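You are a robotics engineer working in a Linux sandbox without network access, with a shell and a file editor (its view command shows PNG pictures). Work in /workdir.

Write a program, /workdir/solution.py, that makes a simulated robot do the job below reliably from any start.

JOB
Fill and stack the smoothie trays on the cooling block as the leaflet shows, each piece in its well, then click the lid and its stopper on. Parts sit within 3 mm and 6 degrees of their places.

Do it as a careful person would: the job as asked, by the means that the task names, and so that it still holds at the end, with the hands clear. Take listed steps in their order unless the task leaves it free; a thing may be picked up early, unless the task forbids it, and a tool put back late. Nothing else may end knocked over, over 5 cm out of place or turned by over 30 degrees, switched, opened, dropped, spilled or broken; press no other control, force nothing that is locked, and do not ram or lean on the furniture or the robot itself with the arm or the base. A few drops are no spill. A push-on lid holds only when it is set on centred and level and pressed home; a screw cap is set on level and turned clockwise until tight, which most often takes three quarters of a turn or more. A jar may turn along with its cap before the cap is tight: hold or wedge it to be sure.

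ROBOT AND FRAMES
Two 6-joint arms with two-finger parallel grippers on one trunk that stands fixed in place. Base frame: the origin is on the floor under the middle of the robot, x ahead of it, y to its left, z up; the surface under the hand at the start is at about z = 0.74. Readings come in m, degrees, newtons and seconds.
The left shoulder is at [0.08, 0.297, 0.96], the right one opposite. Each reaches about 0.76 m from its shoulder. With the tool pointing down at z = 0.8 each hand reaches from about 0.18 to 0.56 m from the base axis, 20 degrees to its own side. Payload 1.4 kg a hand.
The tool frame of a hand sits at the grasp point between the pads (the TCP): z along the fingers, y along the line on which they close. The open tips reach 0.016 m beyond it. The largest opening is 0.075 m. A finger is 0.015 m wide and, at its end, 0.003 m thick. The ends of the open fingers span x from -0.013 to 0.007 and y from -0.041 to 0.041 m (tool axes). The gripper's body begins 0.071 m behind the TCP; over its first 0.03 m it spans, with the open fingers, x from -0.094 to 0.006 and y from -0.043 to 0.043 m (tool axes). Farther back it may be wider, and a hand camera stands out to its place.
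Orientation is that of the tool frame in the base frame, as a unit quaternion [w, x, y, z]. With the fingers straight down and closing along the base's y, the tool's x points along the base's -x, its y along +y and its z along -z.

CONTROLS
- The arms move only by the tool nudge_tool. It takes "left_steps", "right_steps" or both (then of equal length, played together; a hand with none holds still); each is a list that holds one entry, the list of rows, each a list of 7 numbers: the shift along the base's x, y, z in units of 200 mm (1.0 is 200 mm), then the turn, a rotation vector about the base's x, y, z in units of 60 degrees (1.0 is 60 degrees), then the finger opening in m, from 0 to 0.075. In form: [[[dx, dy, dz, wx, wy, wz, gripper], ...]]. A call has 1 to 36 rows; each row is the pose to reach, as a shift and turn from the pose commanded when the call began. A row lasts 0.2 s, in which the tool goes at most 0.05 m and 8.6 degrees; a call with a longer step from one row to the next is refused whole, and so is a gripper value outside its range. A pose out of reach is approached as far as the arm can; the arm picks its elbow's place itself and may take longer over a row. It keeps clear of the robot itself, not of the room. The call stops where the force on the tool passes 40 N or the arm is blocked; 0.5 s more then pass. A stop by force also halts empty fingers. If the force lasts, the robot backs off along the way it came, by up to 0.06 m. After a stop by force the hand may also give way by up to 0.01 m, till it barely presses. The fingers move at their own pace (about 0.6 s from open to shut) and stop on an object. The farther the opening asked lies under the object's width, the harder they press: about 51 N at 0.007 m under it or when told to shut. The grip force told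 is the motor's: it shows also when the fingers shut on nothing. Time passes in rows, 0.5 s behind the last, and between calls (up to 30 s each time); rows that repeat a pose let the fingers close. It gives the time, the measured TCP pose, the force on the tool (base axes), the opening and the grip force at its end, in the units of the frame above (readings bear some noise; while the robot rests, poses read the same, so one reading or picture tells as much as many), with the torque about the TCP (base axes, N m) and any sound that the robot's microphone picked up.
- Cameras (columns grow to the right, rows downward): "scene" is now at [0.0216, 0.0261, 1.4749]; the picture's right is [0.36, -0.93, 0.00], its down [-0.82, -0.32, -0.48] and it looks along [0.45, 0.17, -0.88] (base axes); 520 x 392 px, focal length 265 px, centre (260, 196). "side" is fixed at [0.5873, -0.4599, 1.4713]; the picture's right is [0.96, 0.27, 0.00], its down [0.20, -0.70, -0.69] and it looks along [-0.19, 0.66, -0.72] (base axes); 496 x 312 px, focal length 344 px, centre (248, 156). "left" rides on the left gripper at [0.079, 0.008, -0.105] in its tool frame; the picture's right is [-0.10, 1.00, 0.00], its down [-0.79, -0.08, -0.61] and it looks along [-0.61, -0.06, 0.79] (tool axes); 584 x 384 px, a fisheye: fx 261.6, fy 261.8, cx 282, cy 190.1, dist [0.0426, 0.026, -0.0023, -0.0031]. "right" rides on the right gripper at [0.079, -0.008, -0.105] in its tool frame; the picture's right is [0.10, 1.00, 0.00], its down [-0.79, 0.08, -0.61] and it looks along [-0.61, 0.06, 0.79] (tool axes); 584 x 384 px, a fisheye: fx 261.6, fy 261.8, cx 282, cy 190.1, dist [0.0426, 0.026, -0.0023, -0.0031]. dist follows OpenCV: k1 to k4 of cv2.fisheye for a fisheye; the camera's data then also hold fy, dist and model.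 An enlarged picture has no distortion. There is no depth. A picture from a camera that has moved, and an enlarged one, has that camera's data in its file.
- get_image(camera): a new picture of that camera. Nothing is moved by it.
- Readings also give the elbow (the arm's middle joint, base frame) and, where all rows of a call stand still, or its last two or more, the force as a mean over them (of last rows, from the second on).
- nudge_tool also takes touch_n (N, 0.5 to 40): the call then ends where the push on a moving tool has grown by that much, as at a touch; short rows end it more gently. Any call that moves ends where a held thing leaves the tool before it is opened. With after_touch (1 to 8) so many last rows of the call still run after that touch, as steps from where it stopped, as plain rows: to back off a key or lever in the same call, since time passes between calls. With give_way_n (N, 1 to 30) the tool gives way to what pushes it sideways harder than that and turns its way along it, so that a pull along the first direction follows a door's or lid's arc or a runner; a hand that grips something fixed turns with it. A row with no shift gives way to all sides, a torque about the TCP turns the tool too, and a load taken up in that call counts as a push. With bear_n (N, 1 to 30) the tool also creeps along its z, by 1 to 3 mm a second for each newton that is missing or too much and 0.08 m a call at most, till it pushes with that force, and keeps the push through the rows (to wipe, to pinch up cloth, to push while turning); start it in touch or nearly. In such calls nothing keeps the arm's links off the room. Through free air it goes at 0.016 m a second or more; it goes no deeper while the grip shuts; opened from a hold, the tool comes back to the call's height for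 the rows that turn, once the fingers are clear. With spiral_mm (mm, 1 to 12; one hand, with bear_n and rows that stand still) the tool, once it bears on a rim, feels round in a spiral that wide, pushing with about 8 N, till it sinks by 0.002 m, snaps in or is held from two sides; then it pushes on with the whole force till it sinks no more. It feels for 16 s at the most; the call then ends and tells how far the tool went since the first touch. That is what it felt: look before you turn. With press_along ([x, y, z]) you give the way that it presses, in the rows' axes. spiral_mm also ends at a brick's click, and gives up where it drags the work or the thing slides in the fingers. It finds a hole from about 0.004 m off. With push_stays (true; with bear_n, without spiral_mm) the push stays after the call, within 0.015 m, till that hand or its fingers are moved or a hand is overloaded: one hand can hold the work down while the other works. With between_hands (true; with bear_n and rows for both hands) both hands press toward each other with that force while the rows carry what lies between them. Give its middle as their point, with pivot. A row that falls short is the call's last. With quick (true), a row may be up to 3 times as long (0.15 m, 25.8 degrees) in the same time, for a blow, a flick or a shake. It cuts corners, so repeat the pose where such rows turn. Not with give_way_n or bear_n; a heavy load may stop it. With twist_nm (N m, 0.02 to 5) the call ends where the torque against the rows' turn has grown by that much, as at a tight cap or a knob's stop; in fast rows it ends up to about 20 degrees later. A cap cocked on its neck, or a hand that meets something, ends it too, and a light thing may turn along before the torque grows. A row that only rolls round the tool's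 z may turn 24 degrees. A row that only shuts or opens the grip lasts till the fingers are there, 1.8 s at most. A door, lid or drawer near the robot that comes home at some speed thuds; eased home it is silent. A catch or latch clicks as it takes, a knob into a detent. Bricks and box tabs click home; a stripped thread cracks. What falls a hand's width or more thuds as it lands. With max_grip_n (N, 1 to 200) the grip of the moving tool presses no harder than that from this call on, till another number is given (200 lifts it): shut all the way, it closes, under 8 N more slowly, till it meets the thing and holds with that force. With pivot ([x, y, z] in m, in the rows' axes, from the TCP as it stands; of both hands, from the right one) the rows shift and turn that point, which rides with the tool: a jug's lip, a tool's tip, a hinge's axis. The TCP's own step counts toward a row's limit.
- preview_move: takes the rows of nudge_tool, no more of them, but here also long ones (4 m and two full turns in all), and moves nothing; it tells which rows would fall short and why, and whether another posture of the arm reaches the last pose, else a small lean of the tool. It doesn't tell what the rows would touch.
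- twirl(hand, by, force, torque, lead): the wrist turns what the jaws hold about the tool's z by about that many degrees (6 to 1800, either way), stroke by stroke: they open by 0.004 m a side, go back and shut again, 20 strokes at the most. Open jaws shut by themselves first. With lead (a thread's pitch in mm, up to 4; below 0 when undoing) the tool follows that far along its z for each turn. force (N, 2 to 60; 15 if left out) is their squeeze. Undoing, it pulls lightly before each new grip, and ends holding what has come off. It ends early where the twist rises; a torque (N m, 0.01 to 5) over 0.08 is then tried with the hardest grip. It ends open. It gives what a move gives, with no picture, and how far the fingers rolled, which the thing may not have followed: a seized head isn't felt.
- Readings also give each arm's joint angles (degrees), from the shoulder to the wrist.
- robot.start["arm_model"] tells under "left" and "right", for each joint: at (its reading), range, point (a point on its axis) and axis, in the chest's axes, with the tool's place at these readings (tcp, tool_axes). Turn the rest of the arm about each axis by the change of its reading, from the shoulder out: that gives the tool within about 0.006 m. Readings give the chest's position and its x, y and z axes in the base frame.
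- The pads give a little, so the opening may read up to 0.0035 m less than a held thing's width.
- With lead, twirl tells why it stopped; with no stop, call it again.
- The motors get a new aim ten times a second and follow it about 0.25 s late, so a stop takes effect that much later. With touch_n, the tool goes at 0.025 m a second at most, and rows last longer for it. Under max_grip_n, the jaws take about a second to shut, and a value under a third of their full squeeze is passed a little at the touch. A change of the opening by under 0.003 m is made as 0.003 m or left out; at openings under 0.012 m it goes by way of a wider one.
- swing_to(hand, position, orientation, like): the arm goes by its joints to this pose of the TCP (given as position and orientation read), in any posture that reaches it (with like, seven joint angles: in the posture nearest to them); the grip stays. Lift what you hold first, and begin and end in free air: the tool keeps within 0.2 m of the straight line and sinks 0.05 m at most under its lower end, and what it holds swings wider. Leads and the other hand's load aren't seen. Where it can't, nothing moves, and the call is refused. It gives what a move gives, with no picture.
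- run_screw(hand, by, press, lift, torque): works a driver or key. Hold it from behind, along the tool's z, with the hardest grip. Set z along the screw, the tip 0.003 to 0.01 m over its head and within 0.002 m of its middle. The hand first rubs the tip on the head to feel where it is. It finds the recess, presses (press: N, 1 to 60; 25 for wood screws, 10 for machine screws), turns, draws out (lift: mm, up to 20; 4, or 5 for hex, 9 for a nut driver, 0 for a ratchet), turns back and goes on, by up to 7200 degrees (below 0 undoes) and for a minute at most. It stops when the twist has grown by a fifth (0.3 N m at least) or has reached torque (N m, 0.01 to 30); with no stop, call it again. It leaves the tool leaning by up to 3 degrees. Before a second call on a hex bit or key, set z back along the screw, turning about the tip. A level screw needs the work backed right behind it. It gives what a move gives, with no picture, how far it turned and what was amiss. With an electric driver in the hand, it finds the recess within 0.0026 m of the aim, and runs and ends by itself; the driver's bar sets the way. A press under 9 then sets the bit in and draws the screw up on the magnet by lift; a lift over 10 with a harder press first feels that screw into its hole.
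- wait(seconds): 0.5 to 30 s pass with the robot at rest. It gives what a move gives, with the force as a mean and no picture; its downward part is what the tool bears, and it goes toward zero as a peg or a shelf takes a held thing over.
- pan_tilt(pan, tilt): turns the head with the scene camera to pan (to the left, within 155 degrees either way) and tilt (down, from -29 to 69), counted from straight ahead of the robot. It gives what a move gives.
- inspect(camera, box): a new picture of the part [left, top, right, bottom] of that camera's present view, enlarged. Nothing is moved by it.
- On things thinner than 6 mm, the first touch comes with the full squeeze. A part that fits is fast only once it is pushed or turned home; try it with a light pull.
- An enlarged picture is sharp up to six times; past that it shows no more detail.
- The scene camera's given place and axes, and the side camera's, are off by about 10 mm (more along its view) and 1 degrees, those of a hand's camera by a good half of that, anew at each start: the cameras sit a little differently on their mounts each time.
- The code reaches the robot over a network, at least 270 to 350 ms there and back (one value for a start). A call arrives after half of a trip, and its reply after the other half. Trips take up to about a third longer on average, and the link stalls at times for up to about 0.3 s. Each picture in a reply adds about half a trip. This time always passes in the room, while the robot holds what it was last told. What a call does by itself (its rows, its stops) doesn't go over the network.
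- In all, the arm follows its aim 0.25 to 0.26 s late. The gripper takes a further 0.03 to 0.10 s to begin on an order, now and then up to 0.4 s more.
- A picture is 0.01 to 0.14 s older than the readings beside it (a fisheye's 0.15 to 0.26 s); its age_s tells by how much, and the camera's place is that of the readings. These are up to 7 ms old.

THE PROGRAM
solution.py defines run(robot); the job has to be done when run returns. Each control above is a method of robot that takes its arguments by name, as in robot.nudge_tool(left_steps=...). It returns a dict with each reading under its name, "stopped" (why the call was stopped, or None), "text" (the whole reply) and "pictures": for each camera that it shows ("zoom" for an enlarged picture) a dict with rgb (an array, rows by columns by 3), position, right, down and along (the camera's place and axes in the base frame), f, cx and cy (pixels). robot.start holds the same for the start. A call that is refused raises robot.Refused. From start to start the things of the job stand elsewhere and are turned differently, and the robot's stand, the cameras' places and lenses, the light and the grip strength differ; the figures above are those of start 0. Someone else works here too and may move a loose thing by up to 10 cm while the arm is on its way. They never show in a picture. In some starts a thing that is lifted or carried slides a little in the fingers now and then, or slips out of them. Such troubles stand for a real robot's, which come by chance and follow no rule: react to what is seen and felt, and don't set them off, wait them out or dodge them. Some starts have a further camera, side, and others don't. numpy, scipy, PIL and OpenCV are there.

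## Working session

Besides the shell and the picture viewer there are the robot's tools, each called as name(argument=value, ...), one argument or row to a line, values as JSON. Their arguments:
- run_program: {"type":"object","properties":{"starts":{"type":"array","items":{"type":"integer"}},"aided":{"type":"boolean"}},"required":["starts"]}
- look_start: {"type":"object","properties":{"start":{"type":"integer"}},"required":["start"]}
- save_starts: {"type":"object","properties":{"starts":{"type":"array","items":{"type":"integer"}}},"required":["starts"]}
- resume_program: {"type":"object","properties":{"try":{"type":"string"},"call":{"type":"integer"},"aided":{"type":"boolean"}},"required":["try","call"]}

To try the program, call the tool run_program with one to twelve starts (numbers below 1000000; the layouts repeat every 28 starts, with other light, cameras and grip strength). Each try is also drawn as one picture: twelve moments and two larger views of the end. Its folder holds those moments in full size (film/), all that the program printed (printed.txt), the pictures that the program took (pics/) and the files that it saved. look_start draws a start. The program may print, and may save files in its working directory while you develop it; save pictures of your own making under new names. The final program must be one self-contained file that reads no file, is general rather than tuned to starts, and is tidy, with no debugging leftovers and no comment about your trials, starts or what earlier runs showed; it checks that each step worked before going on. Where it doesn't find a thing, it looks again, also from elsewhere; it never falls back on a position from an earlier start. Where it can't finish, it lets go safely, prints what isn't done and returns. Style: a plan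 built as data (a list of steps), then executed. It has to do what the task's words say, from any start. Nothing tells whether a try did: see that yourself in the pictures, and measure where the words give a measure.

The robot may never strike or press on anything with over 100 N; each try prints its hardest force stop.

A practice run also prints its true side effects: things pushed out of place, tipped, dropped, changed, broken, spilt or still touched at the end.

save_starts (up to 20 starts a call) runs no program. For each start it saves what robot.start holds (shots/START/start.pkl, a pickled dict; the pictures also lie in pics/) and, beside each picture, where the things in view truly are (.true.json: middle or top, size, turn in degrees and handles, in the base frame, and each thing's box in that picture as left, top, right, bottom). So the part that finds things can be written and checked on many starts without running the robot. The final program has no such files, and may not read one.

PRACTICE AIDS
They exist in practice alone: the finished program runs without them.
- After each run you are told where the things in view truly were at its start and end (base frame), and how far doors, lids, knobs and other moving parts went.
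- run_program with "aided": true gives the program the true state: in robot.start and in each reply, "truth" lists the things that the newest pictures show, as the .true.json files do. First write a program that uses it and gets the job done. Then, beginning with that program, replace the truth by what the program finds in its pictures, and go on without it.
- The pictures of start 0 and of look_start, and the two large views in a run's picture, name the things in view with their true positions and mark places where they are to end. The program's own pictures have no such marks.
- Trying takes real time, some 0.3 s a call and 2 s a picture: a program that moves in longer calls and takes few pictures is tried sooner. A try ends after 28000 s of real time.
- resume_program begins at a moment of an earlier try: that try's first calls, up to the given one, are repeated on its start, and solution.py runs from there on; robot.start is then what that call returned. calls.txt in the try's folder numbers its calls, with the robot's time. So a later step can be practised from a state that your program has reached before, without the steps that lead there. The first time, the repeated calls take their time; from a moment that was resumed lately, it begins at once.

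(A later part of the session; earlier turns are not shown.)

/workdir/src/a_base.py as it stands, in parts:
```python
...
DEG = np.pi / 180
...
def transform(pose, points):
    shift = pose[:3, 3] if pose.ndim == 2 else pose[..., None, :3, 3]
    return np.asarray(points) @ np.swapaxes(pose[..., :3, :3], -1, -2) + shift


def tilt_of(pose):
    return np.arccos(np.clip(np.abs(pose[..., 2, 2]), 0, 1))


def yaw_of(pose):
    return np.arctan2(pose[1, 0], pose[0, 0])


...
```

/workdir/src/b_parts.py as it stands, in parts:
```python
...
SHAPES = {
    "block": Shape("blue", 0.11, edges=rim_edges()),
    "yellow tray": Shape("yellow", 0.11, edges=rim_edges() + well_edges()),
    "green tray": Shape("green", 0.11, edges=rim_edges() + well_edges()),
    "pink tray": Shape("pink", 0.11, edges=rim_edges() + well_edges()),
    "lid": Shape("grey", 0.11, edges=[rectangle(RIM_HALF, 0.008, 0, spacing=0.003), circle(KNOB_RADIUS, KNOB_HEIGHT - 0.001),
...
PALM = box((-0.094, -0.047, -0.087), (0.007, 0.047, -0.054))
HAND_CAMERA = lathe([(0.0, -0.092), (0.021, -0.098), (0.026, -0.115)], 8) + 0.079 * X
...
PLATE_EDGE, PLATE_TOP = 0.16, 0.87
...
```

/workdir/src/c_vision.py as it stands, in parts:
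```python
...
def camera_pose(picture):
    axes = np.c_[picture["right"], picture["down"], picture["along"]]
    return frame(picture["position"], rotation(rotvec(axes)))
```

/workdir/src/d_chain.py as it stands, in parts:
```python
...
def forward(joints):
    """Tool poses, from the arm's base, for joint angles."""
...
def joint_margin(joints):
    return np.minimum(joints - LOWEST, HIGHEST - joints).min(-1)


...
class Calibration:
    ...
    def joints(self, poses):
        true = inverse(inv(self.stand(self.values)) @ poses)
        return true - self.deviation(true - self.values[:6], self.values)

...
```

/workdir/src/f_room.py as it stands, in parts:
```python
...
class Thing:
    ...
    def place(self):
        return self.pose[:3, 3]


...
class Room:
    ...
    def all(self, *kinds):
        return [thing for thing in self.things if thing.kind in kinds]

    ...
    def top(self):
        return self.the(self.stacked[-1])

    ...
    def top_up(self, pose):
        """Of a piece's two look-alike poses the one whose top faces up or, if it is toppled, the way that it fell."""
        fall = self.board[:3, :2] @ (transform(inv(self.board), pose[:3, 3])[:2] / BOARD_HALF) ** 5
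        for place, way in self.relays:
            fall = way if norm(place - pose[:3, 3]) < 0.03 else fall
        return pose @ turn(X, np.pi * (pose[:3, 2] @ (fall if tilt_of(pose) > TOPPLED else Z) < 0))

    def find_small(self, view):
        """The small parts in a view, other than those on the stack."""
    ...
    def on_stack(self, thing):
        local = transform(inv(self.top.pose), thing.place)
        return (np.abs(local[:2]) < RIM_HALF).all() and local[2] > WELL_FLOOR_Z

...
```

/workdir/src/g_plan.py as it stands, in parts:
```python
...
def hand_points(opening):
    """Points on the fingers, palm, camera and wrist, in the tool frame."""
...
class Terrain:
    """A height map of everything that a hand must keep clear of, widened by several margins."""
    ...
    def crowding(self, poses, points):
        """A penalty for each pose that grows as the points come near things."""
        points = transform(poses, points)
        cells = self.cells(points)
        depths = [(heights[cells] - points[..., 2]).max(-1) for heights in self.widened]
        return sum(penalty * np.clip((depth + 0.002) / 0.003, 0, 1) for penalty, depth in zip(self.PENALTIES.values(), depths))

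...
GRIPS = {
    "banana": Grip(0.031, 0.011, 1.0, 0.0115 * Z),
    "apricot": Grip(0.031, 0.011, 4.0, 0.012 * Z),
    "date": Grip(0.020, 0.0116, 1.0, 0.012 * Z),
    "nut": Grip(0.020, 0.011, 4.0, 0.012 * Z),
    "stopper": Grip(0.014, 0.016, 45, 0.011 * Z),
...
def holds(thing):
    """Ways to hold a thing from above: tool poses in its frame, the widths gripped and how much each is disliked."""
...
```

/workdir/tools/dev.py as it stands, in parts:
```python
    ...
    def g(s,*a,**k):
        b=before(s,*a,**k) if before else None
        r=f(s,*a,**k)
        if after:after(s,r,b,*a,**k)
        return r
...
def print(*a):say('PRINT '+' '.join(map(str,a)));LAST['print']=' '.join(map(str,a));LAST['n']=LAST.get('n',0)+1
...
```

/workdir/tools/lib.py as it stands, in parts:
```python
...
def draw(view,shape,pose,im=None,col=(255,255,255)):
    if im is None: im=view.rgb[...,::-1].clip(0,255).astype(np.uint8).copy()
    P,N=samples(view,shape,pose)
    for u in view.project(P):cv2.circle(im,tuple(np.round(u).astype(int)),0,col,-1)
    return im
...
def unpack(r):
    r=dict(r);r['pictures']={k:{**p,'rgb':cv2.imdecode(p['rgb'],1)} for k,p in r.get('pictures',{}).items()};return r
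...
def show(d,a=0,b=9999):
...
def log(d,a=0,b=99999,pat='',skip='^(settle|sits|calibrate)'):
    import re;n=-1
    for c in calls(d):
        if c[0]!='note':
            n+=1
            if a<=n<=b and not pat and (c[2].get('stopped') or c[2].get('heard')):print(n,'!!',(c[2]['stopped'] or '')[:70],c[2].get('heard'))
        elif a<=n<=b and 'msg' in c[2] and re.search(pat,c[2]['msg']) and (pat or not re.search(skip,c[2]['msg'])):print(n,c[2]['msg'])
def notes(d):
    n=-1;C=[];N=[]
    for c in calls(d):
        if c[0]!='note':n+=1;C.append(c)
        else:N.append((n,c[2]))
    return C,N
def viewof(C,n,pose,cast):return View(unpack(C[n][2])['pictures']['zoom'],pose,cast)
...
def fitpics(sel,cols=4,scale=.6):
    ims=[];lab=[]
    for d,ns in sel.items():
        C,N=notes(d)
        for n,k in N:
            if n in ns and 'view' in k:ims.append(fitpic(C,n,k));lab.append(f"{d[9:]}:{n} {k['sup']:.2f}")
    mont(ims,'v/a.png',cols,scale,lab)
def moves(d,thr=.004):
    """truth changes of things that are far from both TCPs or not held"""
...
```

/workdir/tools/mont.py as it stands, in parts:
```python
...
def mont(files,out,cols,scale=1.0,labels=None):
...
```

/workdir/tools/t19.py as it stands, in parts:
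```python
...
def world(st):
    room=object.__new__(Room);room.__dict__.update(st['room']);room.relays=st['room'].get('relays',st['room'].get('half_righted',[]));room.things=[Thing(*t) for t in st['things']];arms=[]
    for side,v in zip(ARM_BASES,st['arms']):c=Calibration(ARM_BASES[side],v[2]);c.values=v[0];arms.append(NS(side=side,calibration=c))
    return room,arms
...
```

```bash
cd /workdir; tools/r <<'E'
from t19 import *
d='032_start27'
log(d,228,268,skip='^(sits|calib|settle)');print(moves(d))
fitpics({d:[248,257,266],'032_start17':[232]},4,.5)
E
```

```text
233 survey b/y ban6 apr3 dat4 nut2 sto1 yel1 gre1 pin1 lid1 hol1
233 === banana in the yellow tray (round 2)
233 choose left banana at [426.7 -126.0 760.0] yaw 64 tilt 0.0 cost 3.5 w 0.031 lean 30 direct True
237 resting banana sup 0.65 [423.6 -124.4 759.4] yaw 63 tilt 0.3 floors [0.750]
237 approach left banana at [423.6 -124.4 759.4] yaw 63 tilt 0.3 cost 3.8 w 0.031 lean 30 direct True
240 shut gap 29.2 force 2.9
242 check_hold banana sup 0.63 d [-0.5 -0.1 0.0 0.2 0.2 0.1]
243 carried to [460.3 143.3 781.8] yaw 35 tilt 0.1 lean 30
244 sight yellow sup 0.43 d [0.0 0.2 0.0 0.0 -0.1 -0.1]
245 check_hold banana sup 0.76 d [0.0 0.0 0.0 0.1 0.0 0.3]
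247 lowered h 7.0 miss 0.8 off [0.7 -0.4 6.7 0.1 0.4 -0.8]
248 sight yellow sup 0.34 d [0.5 0.7 0.5 0.2 0.1 -0.5]
248 PRINT banana in the yellow tray (round 2): the yellow tray does not look as it did
251 survey b/y ban5 apr3 dat4 nut2 sto1 yel1 gre1 pin1 lid1 hol1
251 === banana in the yellow tray (round 2)
252 carried to [460.3 143.3 781.8] yaw 35 tilt 0.1 lean 30
253 sight yellow sup 0.45 d [0.6 2.4 -0.4 0.2 -0.0 0.3]
254 check_hold banana sup 0.74 d [0.0 0.1 0.0 0.3 -0.0 0.9]
256 lowered h 7.0 miss 0.6 off [0.5 -0.2 7.0 0.2 0.2 -1.0]
257 sight yellow sup 0.34 d [0.5 0.9 0.4 0.1 0.2 -0.4]
257 PRINT banana in the yellow tray (round 2): the yellow tray does not look as it did
260 survey b/y ban5 apr3 dat4 nut2 sto1 yel1 gre1 pin1 lid1 hol1
260 === banana in the yellow tray (round 2)
261 carried to [460.3 143.3 781.8] yaw 35 tilt 0.1 lean 30
262 sight yellow sup 0.45 d [0.5 1.8 -0.4 -0.0 -0.1 0.2]
263 check_hold banana sup 0.75 d [0.0 -0.0 -0.0 0.4 0.1 0.5]
265 lowered h 7.0 miss 1.0 off [0.8 -0.5 7.1 0.0 -0.1 -0.9]
266 sight yellow sup 0.34 d [0.4 0.4 0.3 0.2 0.0 -0.2]
266 PRINT banana in the yellow tray (round 2): the yellow tray does not look as it did
['53 t=104 pink freezer tray [0.415, 0.52, 0.768]->[0.475, 0.522, 0.768] tilt 0', '153 t=311 large date [0.449, -0.073, 0.758]->[0.448, -0.072, 0.778] tilt 1', '155 t=316 large date [0.448, -0.072, 0.778]->[0.565, 0.149, 0.815] tilt 1', '158 t=320 large date [0.565, 0.15, 0.815]->[0.566, 0.148, 0.793] tilt 2', '159 t=322 large date [0.566, 0.148, 0.793]->[0.565, 0.15, 0.784] tilt 2', '160 t=324 large date [0.565, 0.15, 0.784]->[0.57, 0.149, 0.789] tilt 2', '163 t=328 large date [0.57, 0.149, 0.789]->[0.567, 0.151, 0.786] tilt 1', '166 t=330 large date [0.566, 0.151, 0.786]->[0.566, 0.151, 0.78] tilt 0', '328 t=667 banana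 round [0.429, -0.128, 0.768]->[0.429, -0.128, 0.76] tilt 0']
```

View /workdir/v/a.png

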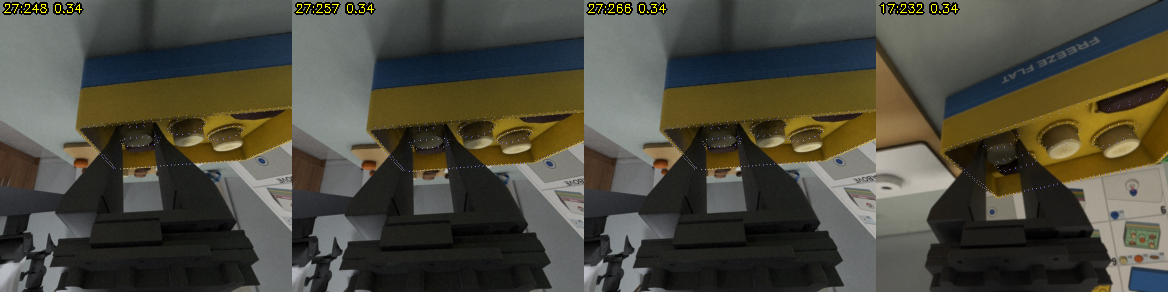

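```bash
cd /workdir; cat >> tools/t19.py <<'E'
def at(d,n):
    C,N=notes(d);return (C,N,*world([k['state'] for m,k in N if 'state' in k and m<=n][-1]))
def lastpic(C,n,cam):return max(i for i in range(n+1) if C[i][0]=='inspect' and C[i][1]['camera']==cam)
E
tools/r <<'E'
from t19 import *
ims=[]
for d,n,kind in (('032_start22',577,'date'),('032_start15',369,'nut'),('032_start11',356,'nut'),('032_start9',944,'lid')):
    C,N,room,arms=at(d,n);print(d,'board',room.board[:2,3],'top',room.top.place,round(yaw_of(room.top.pose)/DEG),[(t.place.round(3).tolist(),round(t.support,2),round(yaw_of(t.pose)/DEG)) for t in room.all(kind) if not room.on_stack(t)])
    log(d,n-9,n,pat='^(choose|resting|carried|survey)')
    s=[m for m,k in N if k.get('who')=='survey' and m<=n][-1]
    ims.append(cv2.resize(unpack(C[s-(3 if kind=='lid' or '15' in d else 1)][2])['pictures']['zoom']['rgb'][...,::-1],(520,392)))
mont(ims,'v/a.png',2,1)
E
```

```text
032_start22 board [ 0.4  -0.13] top [0.39 0.12 0.86] 11 [([0.213, -0.245, 0.753], np.float64(0.51), -144)]
570 survey b/y/g/p ban1 apr2 dat2 sto1 pin1 lid1 hol1
570 choose right date at [213.5 -244.9 753.0] yaw -144 tilt 0.0 cost 20.4 w 0.04 lean 38 direct False
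573 resting date sup 0.80 [216.9 -245.5 752.2] yaw -116 tilt 62.4 floors [0.740 0.750]
573 choose left date at [216.9 -245.5 752.2] yaw -116 tilt 62.4 cost 38.4 w 0.017 lean 41 direct False
577 resting date sup 0.71 [218.3 -245.4 749.0] yaw -114 tilt 64.1 floors [0.740 0.750]
032_start15 board [ 0.47 -0.18] top [0.47 0.1  0.83] 2 []
032_start11 board [ 0.55 -0.07] top [0.49 0.19 0.83] -80 [([0.707, -0.215, 0.753], np.float64(0.8), 67)]
353 survey b/y/g ban3 apr3 dat2 nut2 sto1 gre1 pin1 lid1 hol1
353 choose right nut at [707.1 -215.1 753.0] yaw 67 tilt 0.0 cost 23.0 w 0.04 lean 46 direct False
356 resting nut sup 0.73 [707.6 -218.0 758.2] yaw 62 tilt 0.0 floors [0.740 0.750]
032_start9 board [ 0.49 -0.02] top [0.53 0.25 0.86] 83 [([0.739, 0.091, 0.867], 0.57, 179)]
944 survey b/y/g/p ban1 apr2 dat2 sto1 pin1 lid1 hol1
```

View /workdir/v/a.png

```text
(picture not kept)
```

```bash
cd /workdir; cat >> tools/t19.py <<'E'
def why(room,arms,th,top=6):
    import lib
    T=Terrain(room,th);taken,held,w,c=holds(th);P=th.pose@taken
    for a in arms:
        J=a.calibration.joints(P);m=joint_margin(J);ok=np.where(m>-3*DEG)[0];R=[]
        for i in ok:
            cr=T.crowding(P[i:i+1],hand_points(w[i]+GRIPS[th.kind].opening))[0]
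            rd=transform(a.calibration.base@forward(J[i]),np.vstack([PALM,HAND_CAMERA]));op=(rd[:,::2]-[PLATE_EDGE,PLATE_TOP]).max(-1).min()
            R.append((cr+25*((.024-op).clip(0)/.016)**2+c[i]+10*(m[i]<0),cr,op*1e3,w[i]*1e3,c[i],tilt_of(P[i])/DEG,*J[i]/DEG))
        print(a.side,len(ok));print(np.array(sorted(R)[:top]).round(0))
E
tools/r <<'E'
from t19 import *
C,N,room,arms=at('032_start22',577);k=[k for n,k in N if n==577 and k.get('who')=='resting'][0]
th=min(room.all('date'),key=lambda t:t.place[0]);th.pose=room.top_up(k['pose']);print(room.board[:2,3],yaw_of(room.board)/DEG,room.table_edge);why(room,arms,th,4)
p,c,i=k['views'][0];im0=draw(viewof(C,i,p,c),SHAPES['date'],k['pose'])
C,N=notes('032_start15');log('032_start15',325,369,skip='^(settle|sits|sight|check)')
C,N=notes('032_start9')
prev=None
for n,k in N:
    if k.get('who')=='survey':
        l=[t for t in k['state']['things'] if t[0]=='lid'];s=str((l[0][1][:3,3].round(2),round(l[0][2],2))) if l else None
        if s!=prev:print(n,s);m=n
        prev=s
mont([cv2.resize(im0,(392,392)),unpack(C[941][2])['pictures']['zoom']['rgb'][...,::-1]],'v/a.png',2,1)
E
```

```text
[ 0.4  -0.13] 179.04515075683594 0.19400000000000012
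left 106
[[ 45.   6.   7.  40.   2.  19. -67.  78.  33.  81. -14. -50.]
 [ 45.  34.  17.  17.   8.  53. -65.  57.  84.  -3. -41.  31.]
 [ 45.  34.  17.  17.   8.  53. -65.  57.  84.  -3. -41.  31.]
 [ 57.  34.  11.  17.   8.  46. -66.  58.  75.  11. -36.  34.]]
right 150
[[ 34.  34.  32.  40.   1.  33.   0.  41. 124.  45.  13.  22.]
 [ 34.  34.  49.  40.   1.  41.  -1.  48. 117.  53.  14.  20.]
 [ 36.  34.  29.  40.   2.  33.   2.  41. 123.  46.  13.  16.]
 [ 36.  34.  36.  40.   2.  33.  -1.  41. 125.  45.  13.  29.]]
327 carried to [522.0 134.7 812.0] yaw -178 tilt 0.2 lean 15
331 lowered h 7.0 miss 0.2 off [0.1 -0.0 6.9 -0.3 0.1 0.3]
336 lowered h 3.5 miss 0.7 off [-0.5 -0.5 3.2 -0.1 0.1 0.3]
338 lowered h 3.6 miss 0.9 off [-0.8 -0.0 3.1 -0.5 -0.1 0.3]
345 survey b/y/g ban3 apr3 dat2 nut1 sto1 gre1 pin1 lid1 hol1
345 === nut in the green tray (long 2)
369 PRINT nut in the green tray (long 2): no nut is within reach
27 (array([0.58, 0.02, 0.76]), 0.94)
944 (array([0.74, 0.09, 0.87]), 0.57)
```

View /workdir/v/a.png

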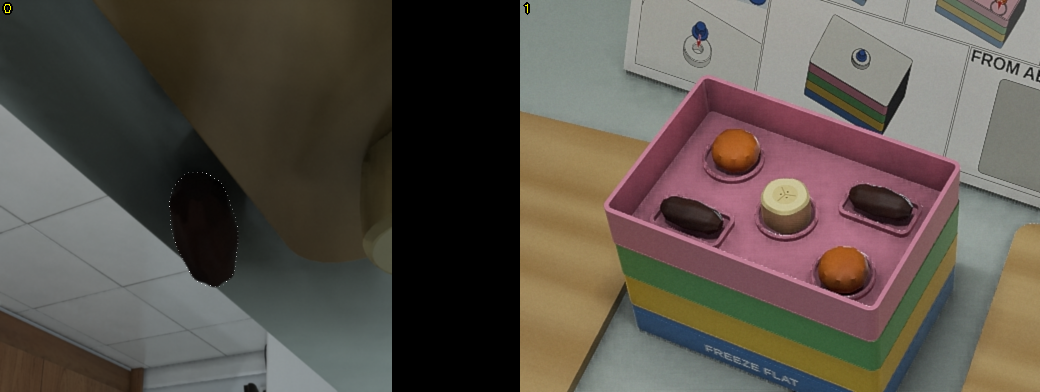

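```bash
cd /workdir; tools/r <<'E'
from t19 import *
C,N=notes('032_start9');ims=[unpack(C[i][2])['pictures']['zoom']['rgb'][...,::-1] for i in range(936,945) if C[i][0]=='inspect'][:3]
log('032_start9',925,945,skip='^(settle|sits|sight|check)')
C,N=notes('032_start20');log('032_start20',680,693,skip='^(settle|sits|sight|check)');ims+=[unpack(C[i][2])['pictures']['zoom']['rgb'][...,::-1] for i in range(686,692) if C[i][0]=='inspect'][:3]
mont(ims,'v/a.png',3,.75)
E
```

```text
928 shut gap 37.1 force 40.2
931 carried to [408.0 -28.0 757.0] yaw 90 tilt 0.0 lean 56
935 lowered h 2.0 miss 1.3 off [-0.4 0.9 2.2 0.5 -1.3 0.4]
944 survey b/y/g/p ban1 apr2 dat2 sto1 pin1 lid1 hol1
944 === lid on the pink tray
944 PRINT lid on the pink tray: no lid is within reach
680 push [1.0 1.0 -6.0] moved [0.9 1.4 -3.9 0.6 -1.4 0.0]
681 push [-0.0 -0.0 -8.0] moved [1.6 0.1 -1.9 0.6 -0.7 -0.0]
682 push [-0.0 -0.0 -14.0] moved [-0.0 0.3 -0.9 0.1 0.0 0.3]
683 !!  snap
683 push [-0.0 -0.0 -20.0] moved [-0.3 0.7 -1.5 0.2 -0.0 0.1]
684 push [0.0 0.0 0.0] moved [0.1 -1.1 2.6 -0.4 -0.2 0.0]
684 press True calls 4
691 PRINT lid on the pink tray: the pink tray is not in sight
693 PRINT lid on the pink tray: the pink tray is not in sight
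```

View /workdir/v/a.png

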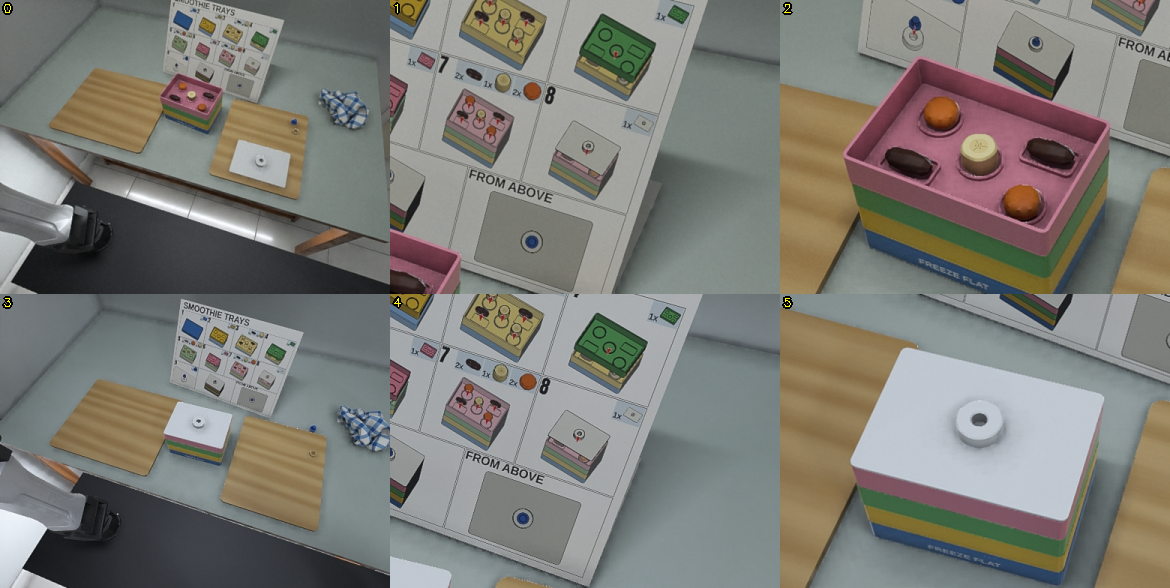

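```bash
cd /workdir; tools/r <<'E'
from t19 import *
C,N,room,arms=at('032_start15',345);st=[k['state'] for m,k in N if 'state' in k and m<=345][-1]
for i in range(346,370):
    if C[i][0]=='get_image':room.head=camera_pose(C[i][2]['pictures']['scene'])
    if C[i][0]=='inspect':
        for t in room.find_small(viewof(C,i,room.eye,st['cast'])):
            if t.kind=='nut' and t.support>.35:print(i,t.place.round(3),round(t.support,2),end='; ')
print([(t.place.round(3),round(t.support,2)) for t in room.find_small(viewof(C,342,camera_pose(C[342][2]['pictures']['zoom'])@room.misalignment,st['cast'])) if t.kind=='nut'])
d='032_start6';log(d,50,100,skip='^(settle|sits|push)');log(d,0,2000,pat='^shut gap (2[5-9]|3[01])')
E
```

```text
351 [0.33 0.07 0.75] 0.75; 353 [0.33 0.07 0.75] 0.76; 357 [0.32 0.04 0.75] 0.72; 359 [0.32 0.04 0.75] 0.74; 367 [0.33 0.05 0.75] 0.69; [(array([0.33, 0.05, 0.75]), np.float64(0.55))]
50 survey b ban6 apr3 dat4 nut2 sto1 yel1 gre1 pin1 blo1 lid1
50 === yellow tray on the block
50 choose left yellow tray at [461.0 504.0 785.2] yaw 90 tilt 0.0 cost 0.4 w 0.003 lean 0 direct True
52 sight yellow sup 0.70 d [0.5 -1.2 0.7 -0.2 -0.2 -0.0]
52 approach left yellow tray at [461.4 502.8 785.9] yaw 90 tilt 0.3 cost 0.5 w 0.003 lean 0 direct True
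57 shut gap 2.4 force 60.2
59 check_hold yellow sup 0.62 d [-0.2 -0.1 -0.3 -0.2 0.5 -0.3]
60 !! stopped in row 5 (left hand): the held thing left the tool; the comman None
60 PRINT yellow tray on the block: the left arm did not get there: stopped in row 5 (left hand): the held thing left the tool; the commanded pose is now the measured one
69 survey b ban6 apr3 dat4 nut2 sto1 yel1 gre1 pin1 blo1 lid1
69 === yellow tray on the block
69 choose left yellow tray at [456.8 499.7 785.7] yaw 89 tilt 0.0 cost 0.6 w 0.003 lean 0 direct True
71 sight yellow sup 0.70 d [0.3 0.1 -0.0 -0.1 -0.3 0.1]
71 approach left yellow tray at [457.1 499.8 785.6] yaw 89 tilt 0.3 cost 0.6 w 0.003 lean 0 direct True
76 shut gap 2.4 force 59.8
78 check_hold yellow sup 0.68 d [0.3 0.1 -0.3 -0.1 0.2 -0.2]
79 !! stopped in row 10 (left hand): the held thing left the tool; the comma None
79 PRINT yellow tray on the block: the left arm did not get there: stopped in row 10 (left hand): the held thing left the tool; the commanded pose is now the measured one
89 survey b ban6 apr3 dat4 nut2 sto1 yel1 gre1 pin1 blo1 lid1
89 === yellow tray on the block
89 choose left yellow tray at [469.4 369.4 821.6] yaw 74 tilt 0.0 cost 0.4 w 0.003 lean 0 direct True
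91 sight yellow sup 0.67 d [0.9 -0.3 0.9 -0.1 -0.2 -0.0]
91 approach left yellow tray at [470.3 369.1 822.5] yaw 74 tilt 0.2 cost 0.4 w 0.003 lean 0 direct True
99 shut gap 2.4 force 60.1
188 shut gap 30.5 force 0.6
220 shut gap 29.2 force 3.4
250 shut gap 29.4 force 2.0
443 shut gap 30.0 force 2.8
492 shut gap 29.7 force 1.6
532 shut gap 29.4 force 2.8
566 shut gap 29.2 force 3.4
749 shut gap 29.2 force 3.3
781 shut gap 28.9 force 1.4
806 shut gap 29.7 force 4.9
842 shut gap 28.6 force 7.7
882 shut gap 29.4 force 5.4
```

```bash
cd /workdir; tools/r <<'E'
from t19 import *
d='032_start4';log(d,888,899,skip='^(sits)');show(d,894,898);log(d,935,964,skip='^(sits|settle)');log(d,965,1050,pat='^(push .-?0.0 -?0.0 -(8|37)|nest|press)')
E
```

```text
891 survey b/y/g/p ban1 apr2 dat2 sto1 pin1 lid1 hol1
891 === lid on the pink tray
891 choose right lid at [600.8 -96.9 757.9] yaw 89 tilt 0.2 cost 13.4 w 0.038 lean 38 direct False
894 sight grey sup 0.83 d [-0.3 -0.2 -1.4 0.3 0.5 -0.1]
894 approach right lid at [600.5 -97.1 756.5] yaw 89 tilt 0.5 cost 15.6 w 0.038 lean 37 direct False
895 settle 0 calls miss 1.9/2.5 off [-1.3 0.9 1.7 -0.4 0.4 -0.8]
898 settle 3 calls miss 5.4/1.0 off [4.2 2.6 3.6 0.7 -1.4 0.2]
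899 PRINT lid on the pink tray: the fingers did not get round the lid
894 inspect right
   # sight grey sup 0.83 d [-0.3 -0.2 -1.4 0.3 0.5 -0.1]
   # approach right lid at [600.5 -97.1 756.5] yaw 89 tilt 0.5 cost 15.6 w 0.038 lean 37 direct False
895 r 10 d -3.0 -8.9 -25.3 | p 584.3 -86.7 793.8 | q 35.8 74.9 41.5 56.6 -36.3 -98.6 | F -6 -4 0 | g 53.5 0.0  
   # settle 0 calls miss 1.9/2.5 off [-1.3 0.9 1.7 -0.4 0.4 -0.8]
896 r 12 d 3.7 0.1 -10.2 | p 590.2 -84.3 780.4 | q 35.6 75.0 45.0 50.0 -36.3 -100.2 | F 2 2 1 | g 53.5 0.1  
897 r 9 d -6.0 -0.3 -2.4 | p 589.9 -84.0 780.0 | q 35.7 74.9 45.2 49.8 -36.3 -100.1 | F 4 4 -1 | g 53.5 0.1  
898 r 9 d -1.8 -0.1 -0.2 | p 589.1 -83.8 779.7 | q 35.7 74.5 45.9 49.4 -36.3 -100.1 | F 1 1 1 | g 53.5 0.1  
   # settle 3 calls miss 5.4/1.0 off [4.2 2.6 3.6 0.7 -1.4 0.2]
937 shut gap 36.2 force 40.7
939 check_hold grey sup 0.92 d [-0.1 -0.0 0.3 0.1 0.2 0.3]
941 carried to [526.7 134.8 867.4] yaw -30 tilt 0.1 lean 7
942 check_hold grey sup 0.91 d [-0.1 -0.1 0.0 -0.1 0.0 -0.0]
943 watch_hold grey sup 0.63 d [-2.3 -0.2 2.8 0.1 -0.2 -0.1]
943 nest pink sup 0.78 d [0.1 0.0 -0.0 0.0 0.0 -0.0]
947 lowered h 10.0 miss 2.1 off [12.2 -2.1 14.1 -0.1 -2.0 -0.1]
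948 check_hold grey sup 0.92 d [-1.1 -2.1 2.7 -0.1 0.2 -0.1]
949 watch_hold grey sup 0.64 d [-3.4 -0.9 3.7 0.1 0.0 -0.1]
953 lowered h -1.0 miss 4.8 off [4.5 -1.0 4.1 0.1 0.0 0.0]
954 lowered h -1.0 miss 4.5 off [2.3 -1.4 3.5 -0.1 -0.7 -0.0]
955 push [2.2 0.6 0.0] moved [12.2 -0.0 8.0 -0.1 -2.8 0.1]
956 push [1.4 0.4 -6.0] moved [3.8 6.3 -6.1 2.2 -0.5 0.4]
957 push [-0.0 -0.0 -8.0] moved [-0.8 -0.2 -1.3 0.0 0.2 -0.0]
958 push [-0.0 -0.0 -14.0] moved [-0.2 0.7 -0.9 0.3 0.3 -0.0]
959 push [-0.0 -0.0 -20.0] moved [0.0 0.3 -0.5 0.1 0.1 -0.0]
960 push [-0.0 -0.0 -26.0] moved [-1.3 0.6 -3.1 0.2 0.4 -0.0]
961 push [-0.0 -0.0 -32.0] moved [-1.2 0.9 -5.6 0.3 0.6 -0.0]
962 push [-0.0 -0.0 -37.0] moved [-0.2 0.4 -1.8 0.1 0.1 -0.0]
963 push [0.0 0.0 0.0] moved [3.3 -4.1 12.5 -1.1 -1.3 -0.1]
963 press False calls 7
964 PRINT lid on the pink tray: the lid did not click
970 nest pink sup 0.80 d [0.2 -0.3 -0.0 0.0 0.0 -0.0]
984 push [-0.0 -0.0 -8.0] moved [0.5 -1.2 -0.3 0.2 -0.2 -0.0]
989 push [-0.0 -0.0 -37.0] moved [0.0 0.6 -1.3 0.2 0.2 -0.0]
990 press False calls 7
998 nest pink sup 0.85 d [0.0 0.0 -0.0 -0.0 0.0 -0.0]
1012 push [-0.0 -0.0 -8.0] moved [0.5 2.1 -1.0 0.1 -0.1 -0.2]
1017 push [-0.0 -0.0 -37.0] moved [0.4 0.2 0.3 0.1 -0.0 -0.0]
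1018 press False calls 7
1026 nest pink sup 0.60 d [-0.2 -0.9 -0.0 -0.0 0.0 0.2]
1040 push [-0.0 -0.0 -8.0] moved [0.8 0.5 0.4 -0.0 -0.1 -0.1]
1044 press True calls 5
1049 nested True lid d [-4.9 -1.6 -0.2 0.0 0.5 179.6]
```

```bash
cd /workdir; tools/r <<'E'
from t19 import *
d='032_start6';log(d,745,800,skip='^(settle|sight|sits (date|apr))');C,N=notes(d)
print([(n,round(C[n][2]['left_finger_gap']*1e3,1),C[n][2]['left_finger_force']) for n in range(748,800) if C[n][0]=='nudge_tool' and C[n][2]['left_finger_gap']<.035])
log(d,945,1000,skip='^(settle|sight|check|survey|choose|===|push .-?0.0)')
E
```

```text
749 shut gap 29.2 force 3.3
751 check_hold banana sup 0.56 d [-0.4 -0.2 0.0 -0.0 0.5 0.1]
752 carried to [344.3 121.3 844.0] yaw 174 tilt 0.1 lean 23
754 check_hold banana sup 0.53 d [1.4 0.7 0.5 0.2 0.9 0.4]
756 lowered h 7.0 miss 1.8 off [-1.6 0.0 5.7 0.5 0.8 0.0]
758 check_hold banana sup 0.53 d [-0.1 0.4 0.1 0.5 -0.0 -0.3]
762 lowered h 2.5 miss 1.1 off [-0.6 0.8 1.9 0.3 0.3 0.1]
764 check_hold banana sup 0.55 d [0.1 0.3 0.0 1.4 -1.0 -1.6]
767 lowered h 2.5 miss 0.6 off [-0.5 0.2 2.2 -0.3 -0.3 -0.2]
774 survey b/y/g/p ban1 apr2 dat2 sto1 pin1 lid1
775 sits banana False sup 0.55 d [-0.7 -2.6 -0.0 -0.0 0.0 3.7]
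775 === banana in the pink tray (middle)
775 choose left banana at [348.7 121.2 843.0] yaw 142 tilt 0.0 cost 0.2 w 0.031 lean 0 direct True
778 resting banana sup 0.56 [346.7 120.7 843.6] yaw 150 tilt 0.0 floors [0.834]
778 approach left banana at [346.7 120.7 843.6] yaw 150 tilt 0.0 cost 0.5 w 0.031 lean 0 direct True
781 shut gap 28.9 force 1.4
783 check_hold banana sup 0.72 d [-0.3 0.5 0.2 -4.5 7.3 0.9]
784 carried to [344.3 121.3 844.0] yaw -156 tilt 0.1 lean 8
786 check_hold banana sup 0.70 d [-0.4 0.0 0.2 -0.8 -0.4 0.4]
788 lowered h 7.0 miss 1.9 off [-1.5 -0.1 5.2 0.2 0.3 -0.4]
790 check_hold banana sup 0.65 d [0.0 0.0 0.1 0.0 0.2 0.3]
791 lowered h 2.5 miss 0.8 off [0.1 0.1 3.8 0.3 0.4 -0.6]
793 check_hold banana sup 0.67 d [-0.1 0.0 0.1 0.3 -0.1 0.1]
793 lowered h 2.5 miss 0.8 off [0.1 -0.3 3.6 0.0 0.4 -0.7]
800 survey b/y/g/p ban1 apr2 dat2 sto1 pin1 lid1
800 sits banana True sup 0.45 d [-0.9 -1.0 -0.0 -0.1 0.1 0.9]
800 === apricot in the pink tray (round 1)
800 choose left apricot at [283.7 -129.2 758.0] yaw 170 tilt 0.0 cost 1.0 w 0.031 lean 0 direct True
[(749, 29.2, 3.3), (750, 29.2, 3.1), (752, 25.7, 5.7), (755, 25.7, 5.9), (756, 25.7, 5.9), (759, 25.7, 6.3), (760, 25.7, 5.5), (761, 25.7, 5.8), (762, 25.7, 6.0), (765, 25.7, 5.6), (766, 25.7, 6.0), (767, 25.7, 6.2), (781, 28.9, 1.4), (782, 28.9, 1.2), (784, 28.9, 1.3), (787, 28.9, 2.0), (788, 28.9, 1.0), (791, 28.9, 1.7)]
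947 approach left lid at [386.7 -127.7 756.5] yaw -165 tilt 0.4 cost 3.2 w 0.038 lean 0 direct True
952 shut gap 37.0 force 40.6
955 !! stopped in row 8 (left hand): the held thing left the tool; the comman None
955 PRINT lid on the pink tray: the left arm did not get there: stopped in row 8 (left hand): the held thing left the tool; the commanded pose is now the measured one
965 sits date True sup 0.63 d [-1.7 -1.5 0.0 -0.0 -0.1 -1.6]
965 sits date True sup 0.64 d [-0.3 0.1 -0.0 -0.0 0.1 -0.9]
965 sits banana True sup 0.49 d [-1.8 -1.5 -0.0 -0.1 0.1 1.2]
965 sits apricot True sup 0.70 d [-0.6 -1.1 0.0 0.0 -0.0 2.6]
965 sits apricot True sup 0.68 d [-0.3 0.7 -0.0 -0.0 0.1 6.4]
967 approach left lid at [392.6 -91.3 755.1] yaw 36 tilt 0.2 cost 1.6 w 0.038 lean 0 direct True
971 shut gap 36.2 force 41.6
974 carried to [345.4 120.3 866.5] yaw 8 tilt 0.1 lean 0
976 watch_hold grey sup 0.64 d [-0.8 1.1 -0.5 -0.0 -0.3 -0.0]
976 nest pink sup 0.52 d [0.0 0.1 -0.0 -0.0 0.0 0.1]
978 lowered h 10.0 miss 1.2 off [1.1 0.6 11.3 0.8 1.1 -0.1]
980 watch_hold grey sup 0.70 d [-0.5 0.2 -0.5 0.2 -0.7 -0.1]
981 lowered h -1.0 miss 0.9 off [0.4 -0.7 -1.1 0.4 0.4 0.0]
982 lowered h -1.0 miss 3.7 off [-2.9 2.2 -1.3 0.3 0.2 -0.0]
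983 push [1.8 -1.4 -0.0] moved [0.8 -0.4 0.2 -0.1 -0.2 -0.0]
984 push [1.1 -0.8 -6.0] moved [2.5 -1.8 -5.6 -2.1 -2.3 -0.1]
988 !!  snap
989 press True calls 5
994 nested True lid d [-0.9 3.8 -1.3 -0.1 -0.0 0.0]
1000 resting stopper sup 0.84 [487.9 -234.5 756.7] yaw 149 tilt 0.0 floors [0.750]
1000 approach right stopper at [487.9 -234.5 756.7] yaw 149 tilt 0.0 cost 3.1 w 0.014 lean 23 direct True
```

```bash
cd /workdir; tools/r <<'E'
from t19 import *
from collections import defaultdict
F=defaultdict(list);tot=0
for d in sorted(glob.glob('runs/028*')+glob.glob('runs/03[02]*')):
    C,N=notes(d[5:]);kind=None;ev={}
    for n,k in N:
        m=k.get('msg','')
        if m.startswith('approach'):h,kind=m.split()[1:3]
        if m.startswith('shut') and kind in('banana','date'):
            G=[];i=n
            while i<len(C):
                c=C[i]
                if c[0]=='nudge_tool' and h+'_steps' in c[1]:
                    if c[1][h+'_steps'][0][0][6]>0:break
                    G.append((i,round(c[2][h+'_finger_gap']*1e3,1),c[2][h+'_finger_force']))
                i+=1
            A=np.array(G);F[kind].append((A[0,1],np.median(A[:,2])));tot+=1
            if np.ptp(A[:,1])>.8 or np.median(A[:,2])>4:print(d[5:],kind,G[:1],[g for a,g in zip(G,G[1:]) if abs(a[1]-g[1])>.4],np.median(A[:,2]))
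print(tot)
for k,v in F.items():print(k,np.percentile(v,[0,5,25,50,75,95,100],axis=0).T)
E
```

```text
028_start10 date [(147, 18.7, 5.5)] [] 5.5
028_start10 date [(844, 48.3, 4.1)] [] 4.1
028_start10 date [(886, 18.7, 5.5)] [] 5.45
028_start10 date [(938, 28.1, 4.4)] [] 4.4
028_start10 banana [(1020, 29.0, 4.4)] [] 4.2
028_start26 date [(128, 18.8, 4.1)] [] 4.1
028_start26 banana [(644, 28.6, 5.2)] [] 5.2
028_start26 date [(803, 18.8, 4.3)] [] 4.45
028_start5 date [(586, 18.5, 5.7)] [] 5.6
028_start5 date [(615, 15.5, 5.1)] [] 5.1
028_start5 date [(633, 18.1, 5.4)] [] 5.4
028_start5 date [(696, 18.5, 5.9)] [] 5.4
030_start119 date [(132, 18.9, 4.9)] [] 4.9
030_start119 date [(694, 18.9, 5.8)] [] 5.5
030_start4 date [(614, 19.0, 4.0)] [] 4.1
030_start4 date [(637, 19.0, 4.9)] [] 4.6
032_start14 date [(124, 18.9, 4.0)] [] 4.15
032_start14 banana [(194, 30.4, 0.8)] [(195, 25.5, 4.8), (197, 26.6, 5.9)] 5.3
032_start14 date [(604, 18.9, 5.3)] [] 5.05
032_start14 date [(624, 19.6, 0.7)] [(625, 17.8, 19.5), (627, 18.5, 5.7)] 5.45
032_start14 date [(681, 19.2, 2.7)] [] 5.4
032_start16 date [(98, 17.2, 5.6)] [] 5.1
032_start16 date [(486, 18.5, 5.2)] [] 5.1
032_start19 date [(129, 18.8, 3.6)] [] 4.3
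032_start19 date [(157, 18.6, 5.5)] [] 5.95
032_start19 date [(619, 19.2, 4.2)] [] 4.2
032_start19 banana [(672, 28.0, 7.0)] [] 5.75
032_start22 banana [(232, 27.8, 5.4)] [] 5.35
032_start22 banana [(444, 28.6, 5.5)] [] 5.3
032_start4 date [(573, 19.0, 4.5)] [] 4.5
032_start4 date [(625, 19.0, 4.8)] [] 4.7
032_start6 date [(643, 18.9, 3.3)] [(646, 18.1, 5.7)] 5.7
032_start6 date [(684, 18.1, 7.4)] [] 6.1
032_start6 banana [(749, 29.2, 3.3)] [(752, 25.7, 5.7)] 5.85
032_start9 banana [(338, 29.4, 2.3)] [(341, 0.0, 7.7)] 17.75
032_start9 banana [(642, 29.1, 3.6)] [(645, 25.9, 4.6), (648, 26.6, 5.9)] 5.4
032_start9 date [(742, 18.2, 6.0)] [] 6.0
217
date [[15.5  18.21 18.9  19.2  19.5  39.3  48.3 ]
 [ 0.6   1.15  2.23  3.25  4.1   5.5   6.1 ]]
banana [[27.8  29.07 29.3  29.5  29.7  30.   30.5 ]
 [ 0.6   1.31  1.95  2.4   3.1   5.3  17.75]]
```

```bash
cd /workdir; cat >> tools/t19.py <<'E'
def track(d,a,b,zmin=.8):
    C,N=notes(d);prev={}
    for n in range(a,min(b,len(C))):
        out=[]
        for i,t in enumerate(C[n][2].get('truth') or []):
            key=(i,t['name']);v=(*np.round(np.array(t['centre'])*1e3).astype(int).tolist(),int(t['yaw']),int(t['tilt']))
            if t['centre'][2]>zmin and prev.get(key)!=v and (key in prev or t['size'][0]>.1):out.append(f"{t['name'].split()[0][:4]}{i}{v}".replace(' ',''))
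            prev[key]=v
        if out:print(n,*out)
E
tools/r <<'E'
from t19 import *
track('032_start6',940,1042,.8);show('032_start6',982,989);show('032_start4',944,947)
E
```

```text
940 gree7(339,120,814,9,0) pink13(338,119,845,-172,0)
982 bana2(338,117,844,91,0) drie9(283,138,842,-86,0) pink13(339,119,845,-172,0) drie14(394,101,842,-126,0)
983 larg6(383,154,842,7,0) drie9(284,138,842,-86,0) pink13(340,120,845,-172,0) drie14(395,101,842,-126,0)
984 bana2(338,117,844,90,0) larg6(384,154,842,7,0) drie9(283,138,842,-87,0) pink13(339,119,845,-172,0) drie14(394,101,842,-127,0)
986 larg6(383,154,842,7,0) pink13(339,120,845,-172,0) drie14(394,102,842,-127,0)
987 bana10(284,139,813,-61,0) braz11(294,85,811,-172,0)
989 drie9(282,138,842,-87,0) bana10(283,139,813,-61,0) braz12(383,156,811,-172,0)
990 bana2(336,120,844,91,0) bana3(394,103,813,-23,0) larg6(382,157,842,7,0) gree7(338,123,814,9,0) drie9(281,141,842,-87,0) bana10(283,140,813,-61,0) braz11(293,87,811,-171,0) braz12(382,157,811,-172,0) pink13(337,123,845,-171,0) drie14(392,105,842,-127,0)
1017 drie14(393,105,842,-127,0)
1018 bana2(337,120,844,91,0) braz12(383,157,811,-172,0)
1019 braz12(383,158,811,-172,0)
1021 drie9(282,141,842,-87,0) pink13(338,123,845,-171,0)
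1027 bana2(336,117,844,91,0) bana3(394,102,813,-24,0) larg6(381,153,842,9,0) gree7(338,121,814,8,0) drie9(280,138,842,-85,0) bana10(283,139,813,-61,0) braz11(293,86,811,-172,0) braz12(383,157,811,-172,0) pink13(337,121,845,-172,0) drie14(392,102,842,-125,0)
1028 braz12(382,157,811,-172,0)
1029 bana2(337,118,844,91,0) larg6(382,154,842,9,0) drie9(281,139,842,-85,0) braz12(383,157,811,-172,0) pink13(338,122,845,-172,0) drie14(393,103,842,-125,0)
1030 gree7(338,122,814,8,0)
1031 bana2(337,119,844,91,0) bana3(394,103,813,-24,0) gree7(339,122,814,8,0) drie9(282,139,842,-85,0) bana10(284,140,813,-61,0) braz11(294,86,811,-172,0) pink13(339,123,845,-172,0) drie14(394,103,842,-125,0)
1036 bana2(337,118,844,91,0) larg6(381,153,842,9,0) drie9(281,138,842,-85,0) pink13(338,121,845,-171,0) drie14(393,102,842,-125,0)
982 l 8 d 7.9 -4.4 0.4 | p 337.5 117.0 888.6 | q -27.3 23.7 97.2 61.3 -0.1 -51.9 | F 0 0 0 | g 36.2 41.7  
   # settle 1 calls miss 3.7/1.0 off [-2.9 2.2 -0.8 0.3 0.2 -0.0]
   # lowered h -1.0 miss 3.7 off [-2.9 2.2 -1.3 0.3 0.2 -0.0]
983 l 8 d 9.1 -6.7 2.4 | p 338.5 116.3 888.6 | q -27.4 23.7 97.2 61.1 -0.1 -51.9 | F -0 2 0 | g 36.2 41.8  
   # push [1.8 -1.4 -0.0] moved [0.8 -0.4 0.2 -0.1 -0.2 -0.0]
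984 l 8 d -8.0 9.4 -15.7 | p 341.1 116.0 883.7 | q -26.9 21.7 100.8 56.3 -1.0 -51.4 | F 1 0 6 | g 36.2 41.4  
   # push [1.1 -0.8 -6.0] moved [2.5 -1.8 -5.6 -2.1 -2.3 -0.1]
985 l 8 d -9.6 7.6 -5.0 | p 340.2 116.3 883.6 | q -26.8 21.5 101.2 56.1 -1.0 -51.4 | F 3 -1 9 | g 36.2 41.5  
   # push [-0.0 -0.0 -8.0] moved [-0.7 1.0 -0.5 -0.0 -0.0 0.1]
986 l 8 d -2.1 5.6 -11.5 | p 339.9 117.5 882.7 | q -26.8 21.3 101.7 55.7 -0.9 -51.3 | F 2 -2 13 | g 36.2 41.3  
   # push [-0.0 -0.0 -14.0] moved [-0.8 0.5 -1.0 -0.0 -0.1 -0.1]
987 l 8 d -2.5 5.8 -11.2 | p 339.5 117.4 881.7 | q -26.8 21.4 101.7 55.6 -0.9 -51.3 | F 1 -0 17 | g 36.2 41.5  
   # push [-0.0 -0.0 -20.0] moved [0.4 -0.2 -0.1 -0.0 -0.1 -0.0]
988 l 8 d -2.9 6.0 -10.9 | p 339.0 117.8 879.9 | q -26.9 21.5 102.1 55.3 -0.7 -51.3 | F 2 -2 23 | g 36.2 41.9  
   # push [-0.0 -0.0 -26.0] moved [-0.7 0.9 -1.8 0.2 0.0 -0.0]
989 l 8 d 9.8 -24.5 49.2 | p 339.4 116.2 883.6 | q -26.9 21.1 101.8 55.6 -1.2 -51.4 | F 1 -1 1 | g 36.2 41.6  
   # push [0.0 0.0 0.0] moved [0.2 -1.3 2.6 -0.4 -0.0 0.0]
   # press True calls 5
944 l 9 d 10.7 -0.4 -44.4 | p 526.9 139.5 906.8 | q -10.4 59.2 35.1 86.8 -10.5 -86.1 | F -5 1 0 | g 36.2 41.2  
945 l 10 d -6.5 -3.2 0.9 | p 524.4 138.8 903.8 | q -10.5 59.0 36.3 86.4 -10.6 -86.1 | F 2 -0 -0 | g 36.2 41.8  
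946 l 7 d -4.3 -0.7 1.0 | p 521.8 138.3 904.0 | q -10.5 59.1 36.2 87.1 -10.9 -86.1 | F -1 0 -1 | g 36.2 41.0  
947 l 6 d 2.2 -0.8 -2.0 | p 521.8 137.3 904.0 | q -10.6 59.1 36.2 87.0 -11.0 -86.1 | F -3 0 -0 | g 36.2 41.2  
   # settle 3 calls miss 2.1/2.0 off [12.5 -2.3 7.7 -0.1 -2.0 -0.1]
   # lowered h 10.0 miss 2.1 off [12.2 -2.1 14.1 -0.1 -2.0 -0.1]
```

```bash
cd /workdir; tools/r <<'E'
from t19 import *
log('032_start6',1007,1037,skip='^(settle|sight |check|survey|choose|===)');show('032_start6',1026,1028)
C,N=notes('032_start6')
for n in (940,989,990,1026,1027,1029,1036):print(n,[t['centre'][:2] for t in C[n][2]['truth'] if t['size'][0]>.1])
E
```

```text
1010 shut gap 12.7 force 43.9
1013 carried to [344.4 124.0 879.4] yaw -172 tilt 0.1 lean 24
1019 lowered h 9.3 miss 2.9 off [-0.9 -3.2 7.7 3.9 -2.5 -0.1]
1020 sight_hole grey sup 0.29 d [-0.7 0.5 0.8 -0.0 -0.0 -0.0]
1028 lowered h 7.3 miss 3.2 off [-0.1 -2.2 2.6 8.0 -5.7 -0.0]
1030 sight_hole grey sup 0.30 d [0.5 -1.1 -2.3 -0.0 -0.0 0.0]
1031 push [-0.0 -0.0 -8.0] moved [-0.7 -1.0 -0.7 -9.2 5.8 -0.1]
1032 push [-0.0 -0.0 -14.0] moved [-1.0 -1.9 -2.0 -1.0 0.5 0.1]
1033 !!  snap
1033 push [-0.0 -0.0 -20.0] moved [-0.2 0.2 -1.9 -0.2 0.2 0.0]
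1034 push [0.0 0.0 0.0] moved [2.0 2.4 3.4 0.6 -0.5 -0.0]
1034 press True calls 4
1026 r 6 d 0.5 1.3 2.2 | p 331.3 124.2 916.1 | q 57.4 27.5 90.9 22.6 -2.3 8.5 | F 1 4 0 | g 12.7 43.5  
1027 r 6 d -10.9 7.1 1.5 | p 328.1 127.2 915.0 | q 57.8 27.5 91.4 21.7 -2.2 8.5 | F 4 2 -0 | g 12.7 43.4  
1028 r 6 d 4.5 -2.7 1.6 | p 328.6 126.7 915.1 | q 58.0 27.5 91.4 21.8 -3.0 8.5 | F 1 1 -1 | g 12.7 43.3  
   # settle 8 calls miss 3.2/0.4 off [0.5 -1.5 -4.6 8.0 -5.7 -0.0]
   # lowered h 7.3 miss 3.2 off [-0.1 -2.2 2.6 8.0 -5.7 -0.0]
940 [[0.339, 0.122], [0.339, 0.121], [0.339, 0.12], [0.338, 0.119]]
989 [[0.339, 0.122], [0.339, 0.121], [0.339, 0.12], [0.339, 0.12]]
990 [[0.339, 0.122], [0.339, 0.122], [0.338, 0.123], [0.337, 0.123]]
1026 [[0.339, 0.122], [0.339, 0.122], [0.338, 0.123], [0.338, 0.123]]
1027 [[0.339, 0.122], [0.339, 0.122], [0.338, 0.121], [0.337, 0.121]]
1029 [[0.339, 0.122], [0.339, 0.122], [0.338, 0.121], [0.338, 0.122]]
1036 [[0.339, 0.122], [0.339, 0.122], [0.339, 0.122], [0.338, 0.121]]
```

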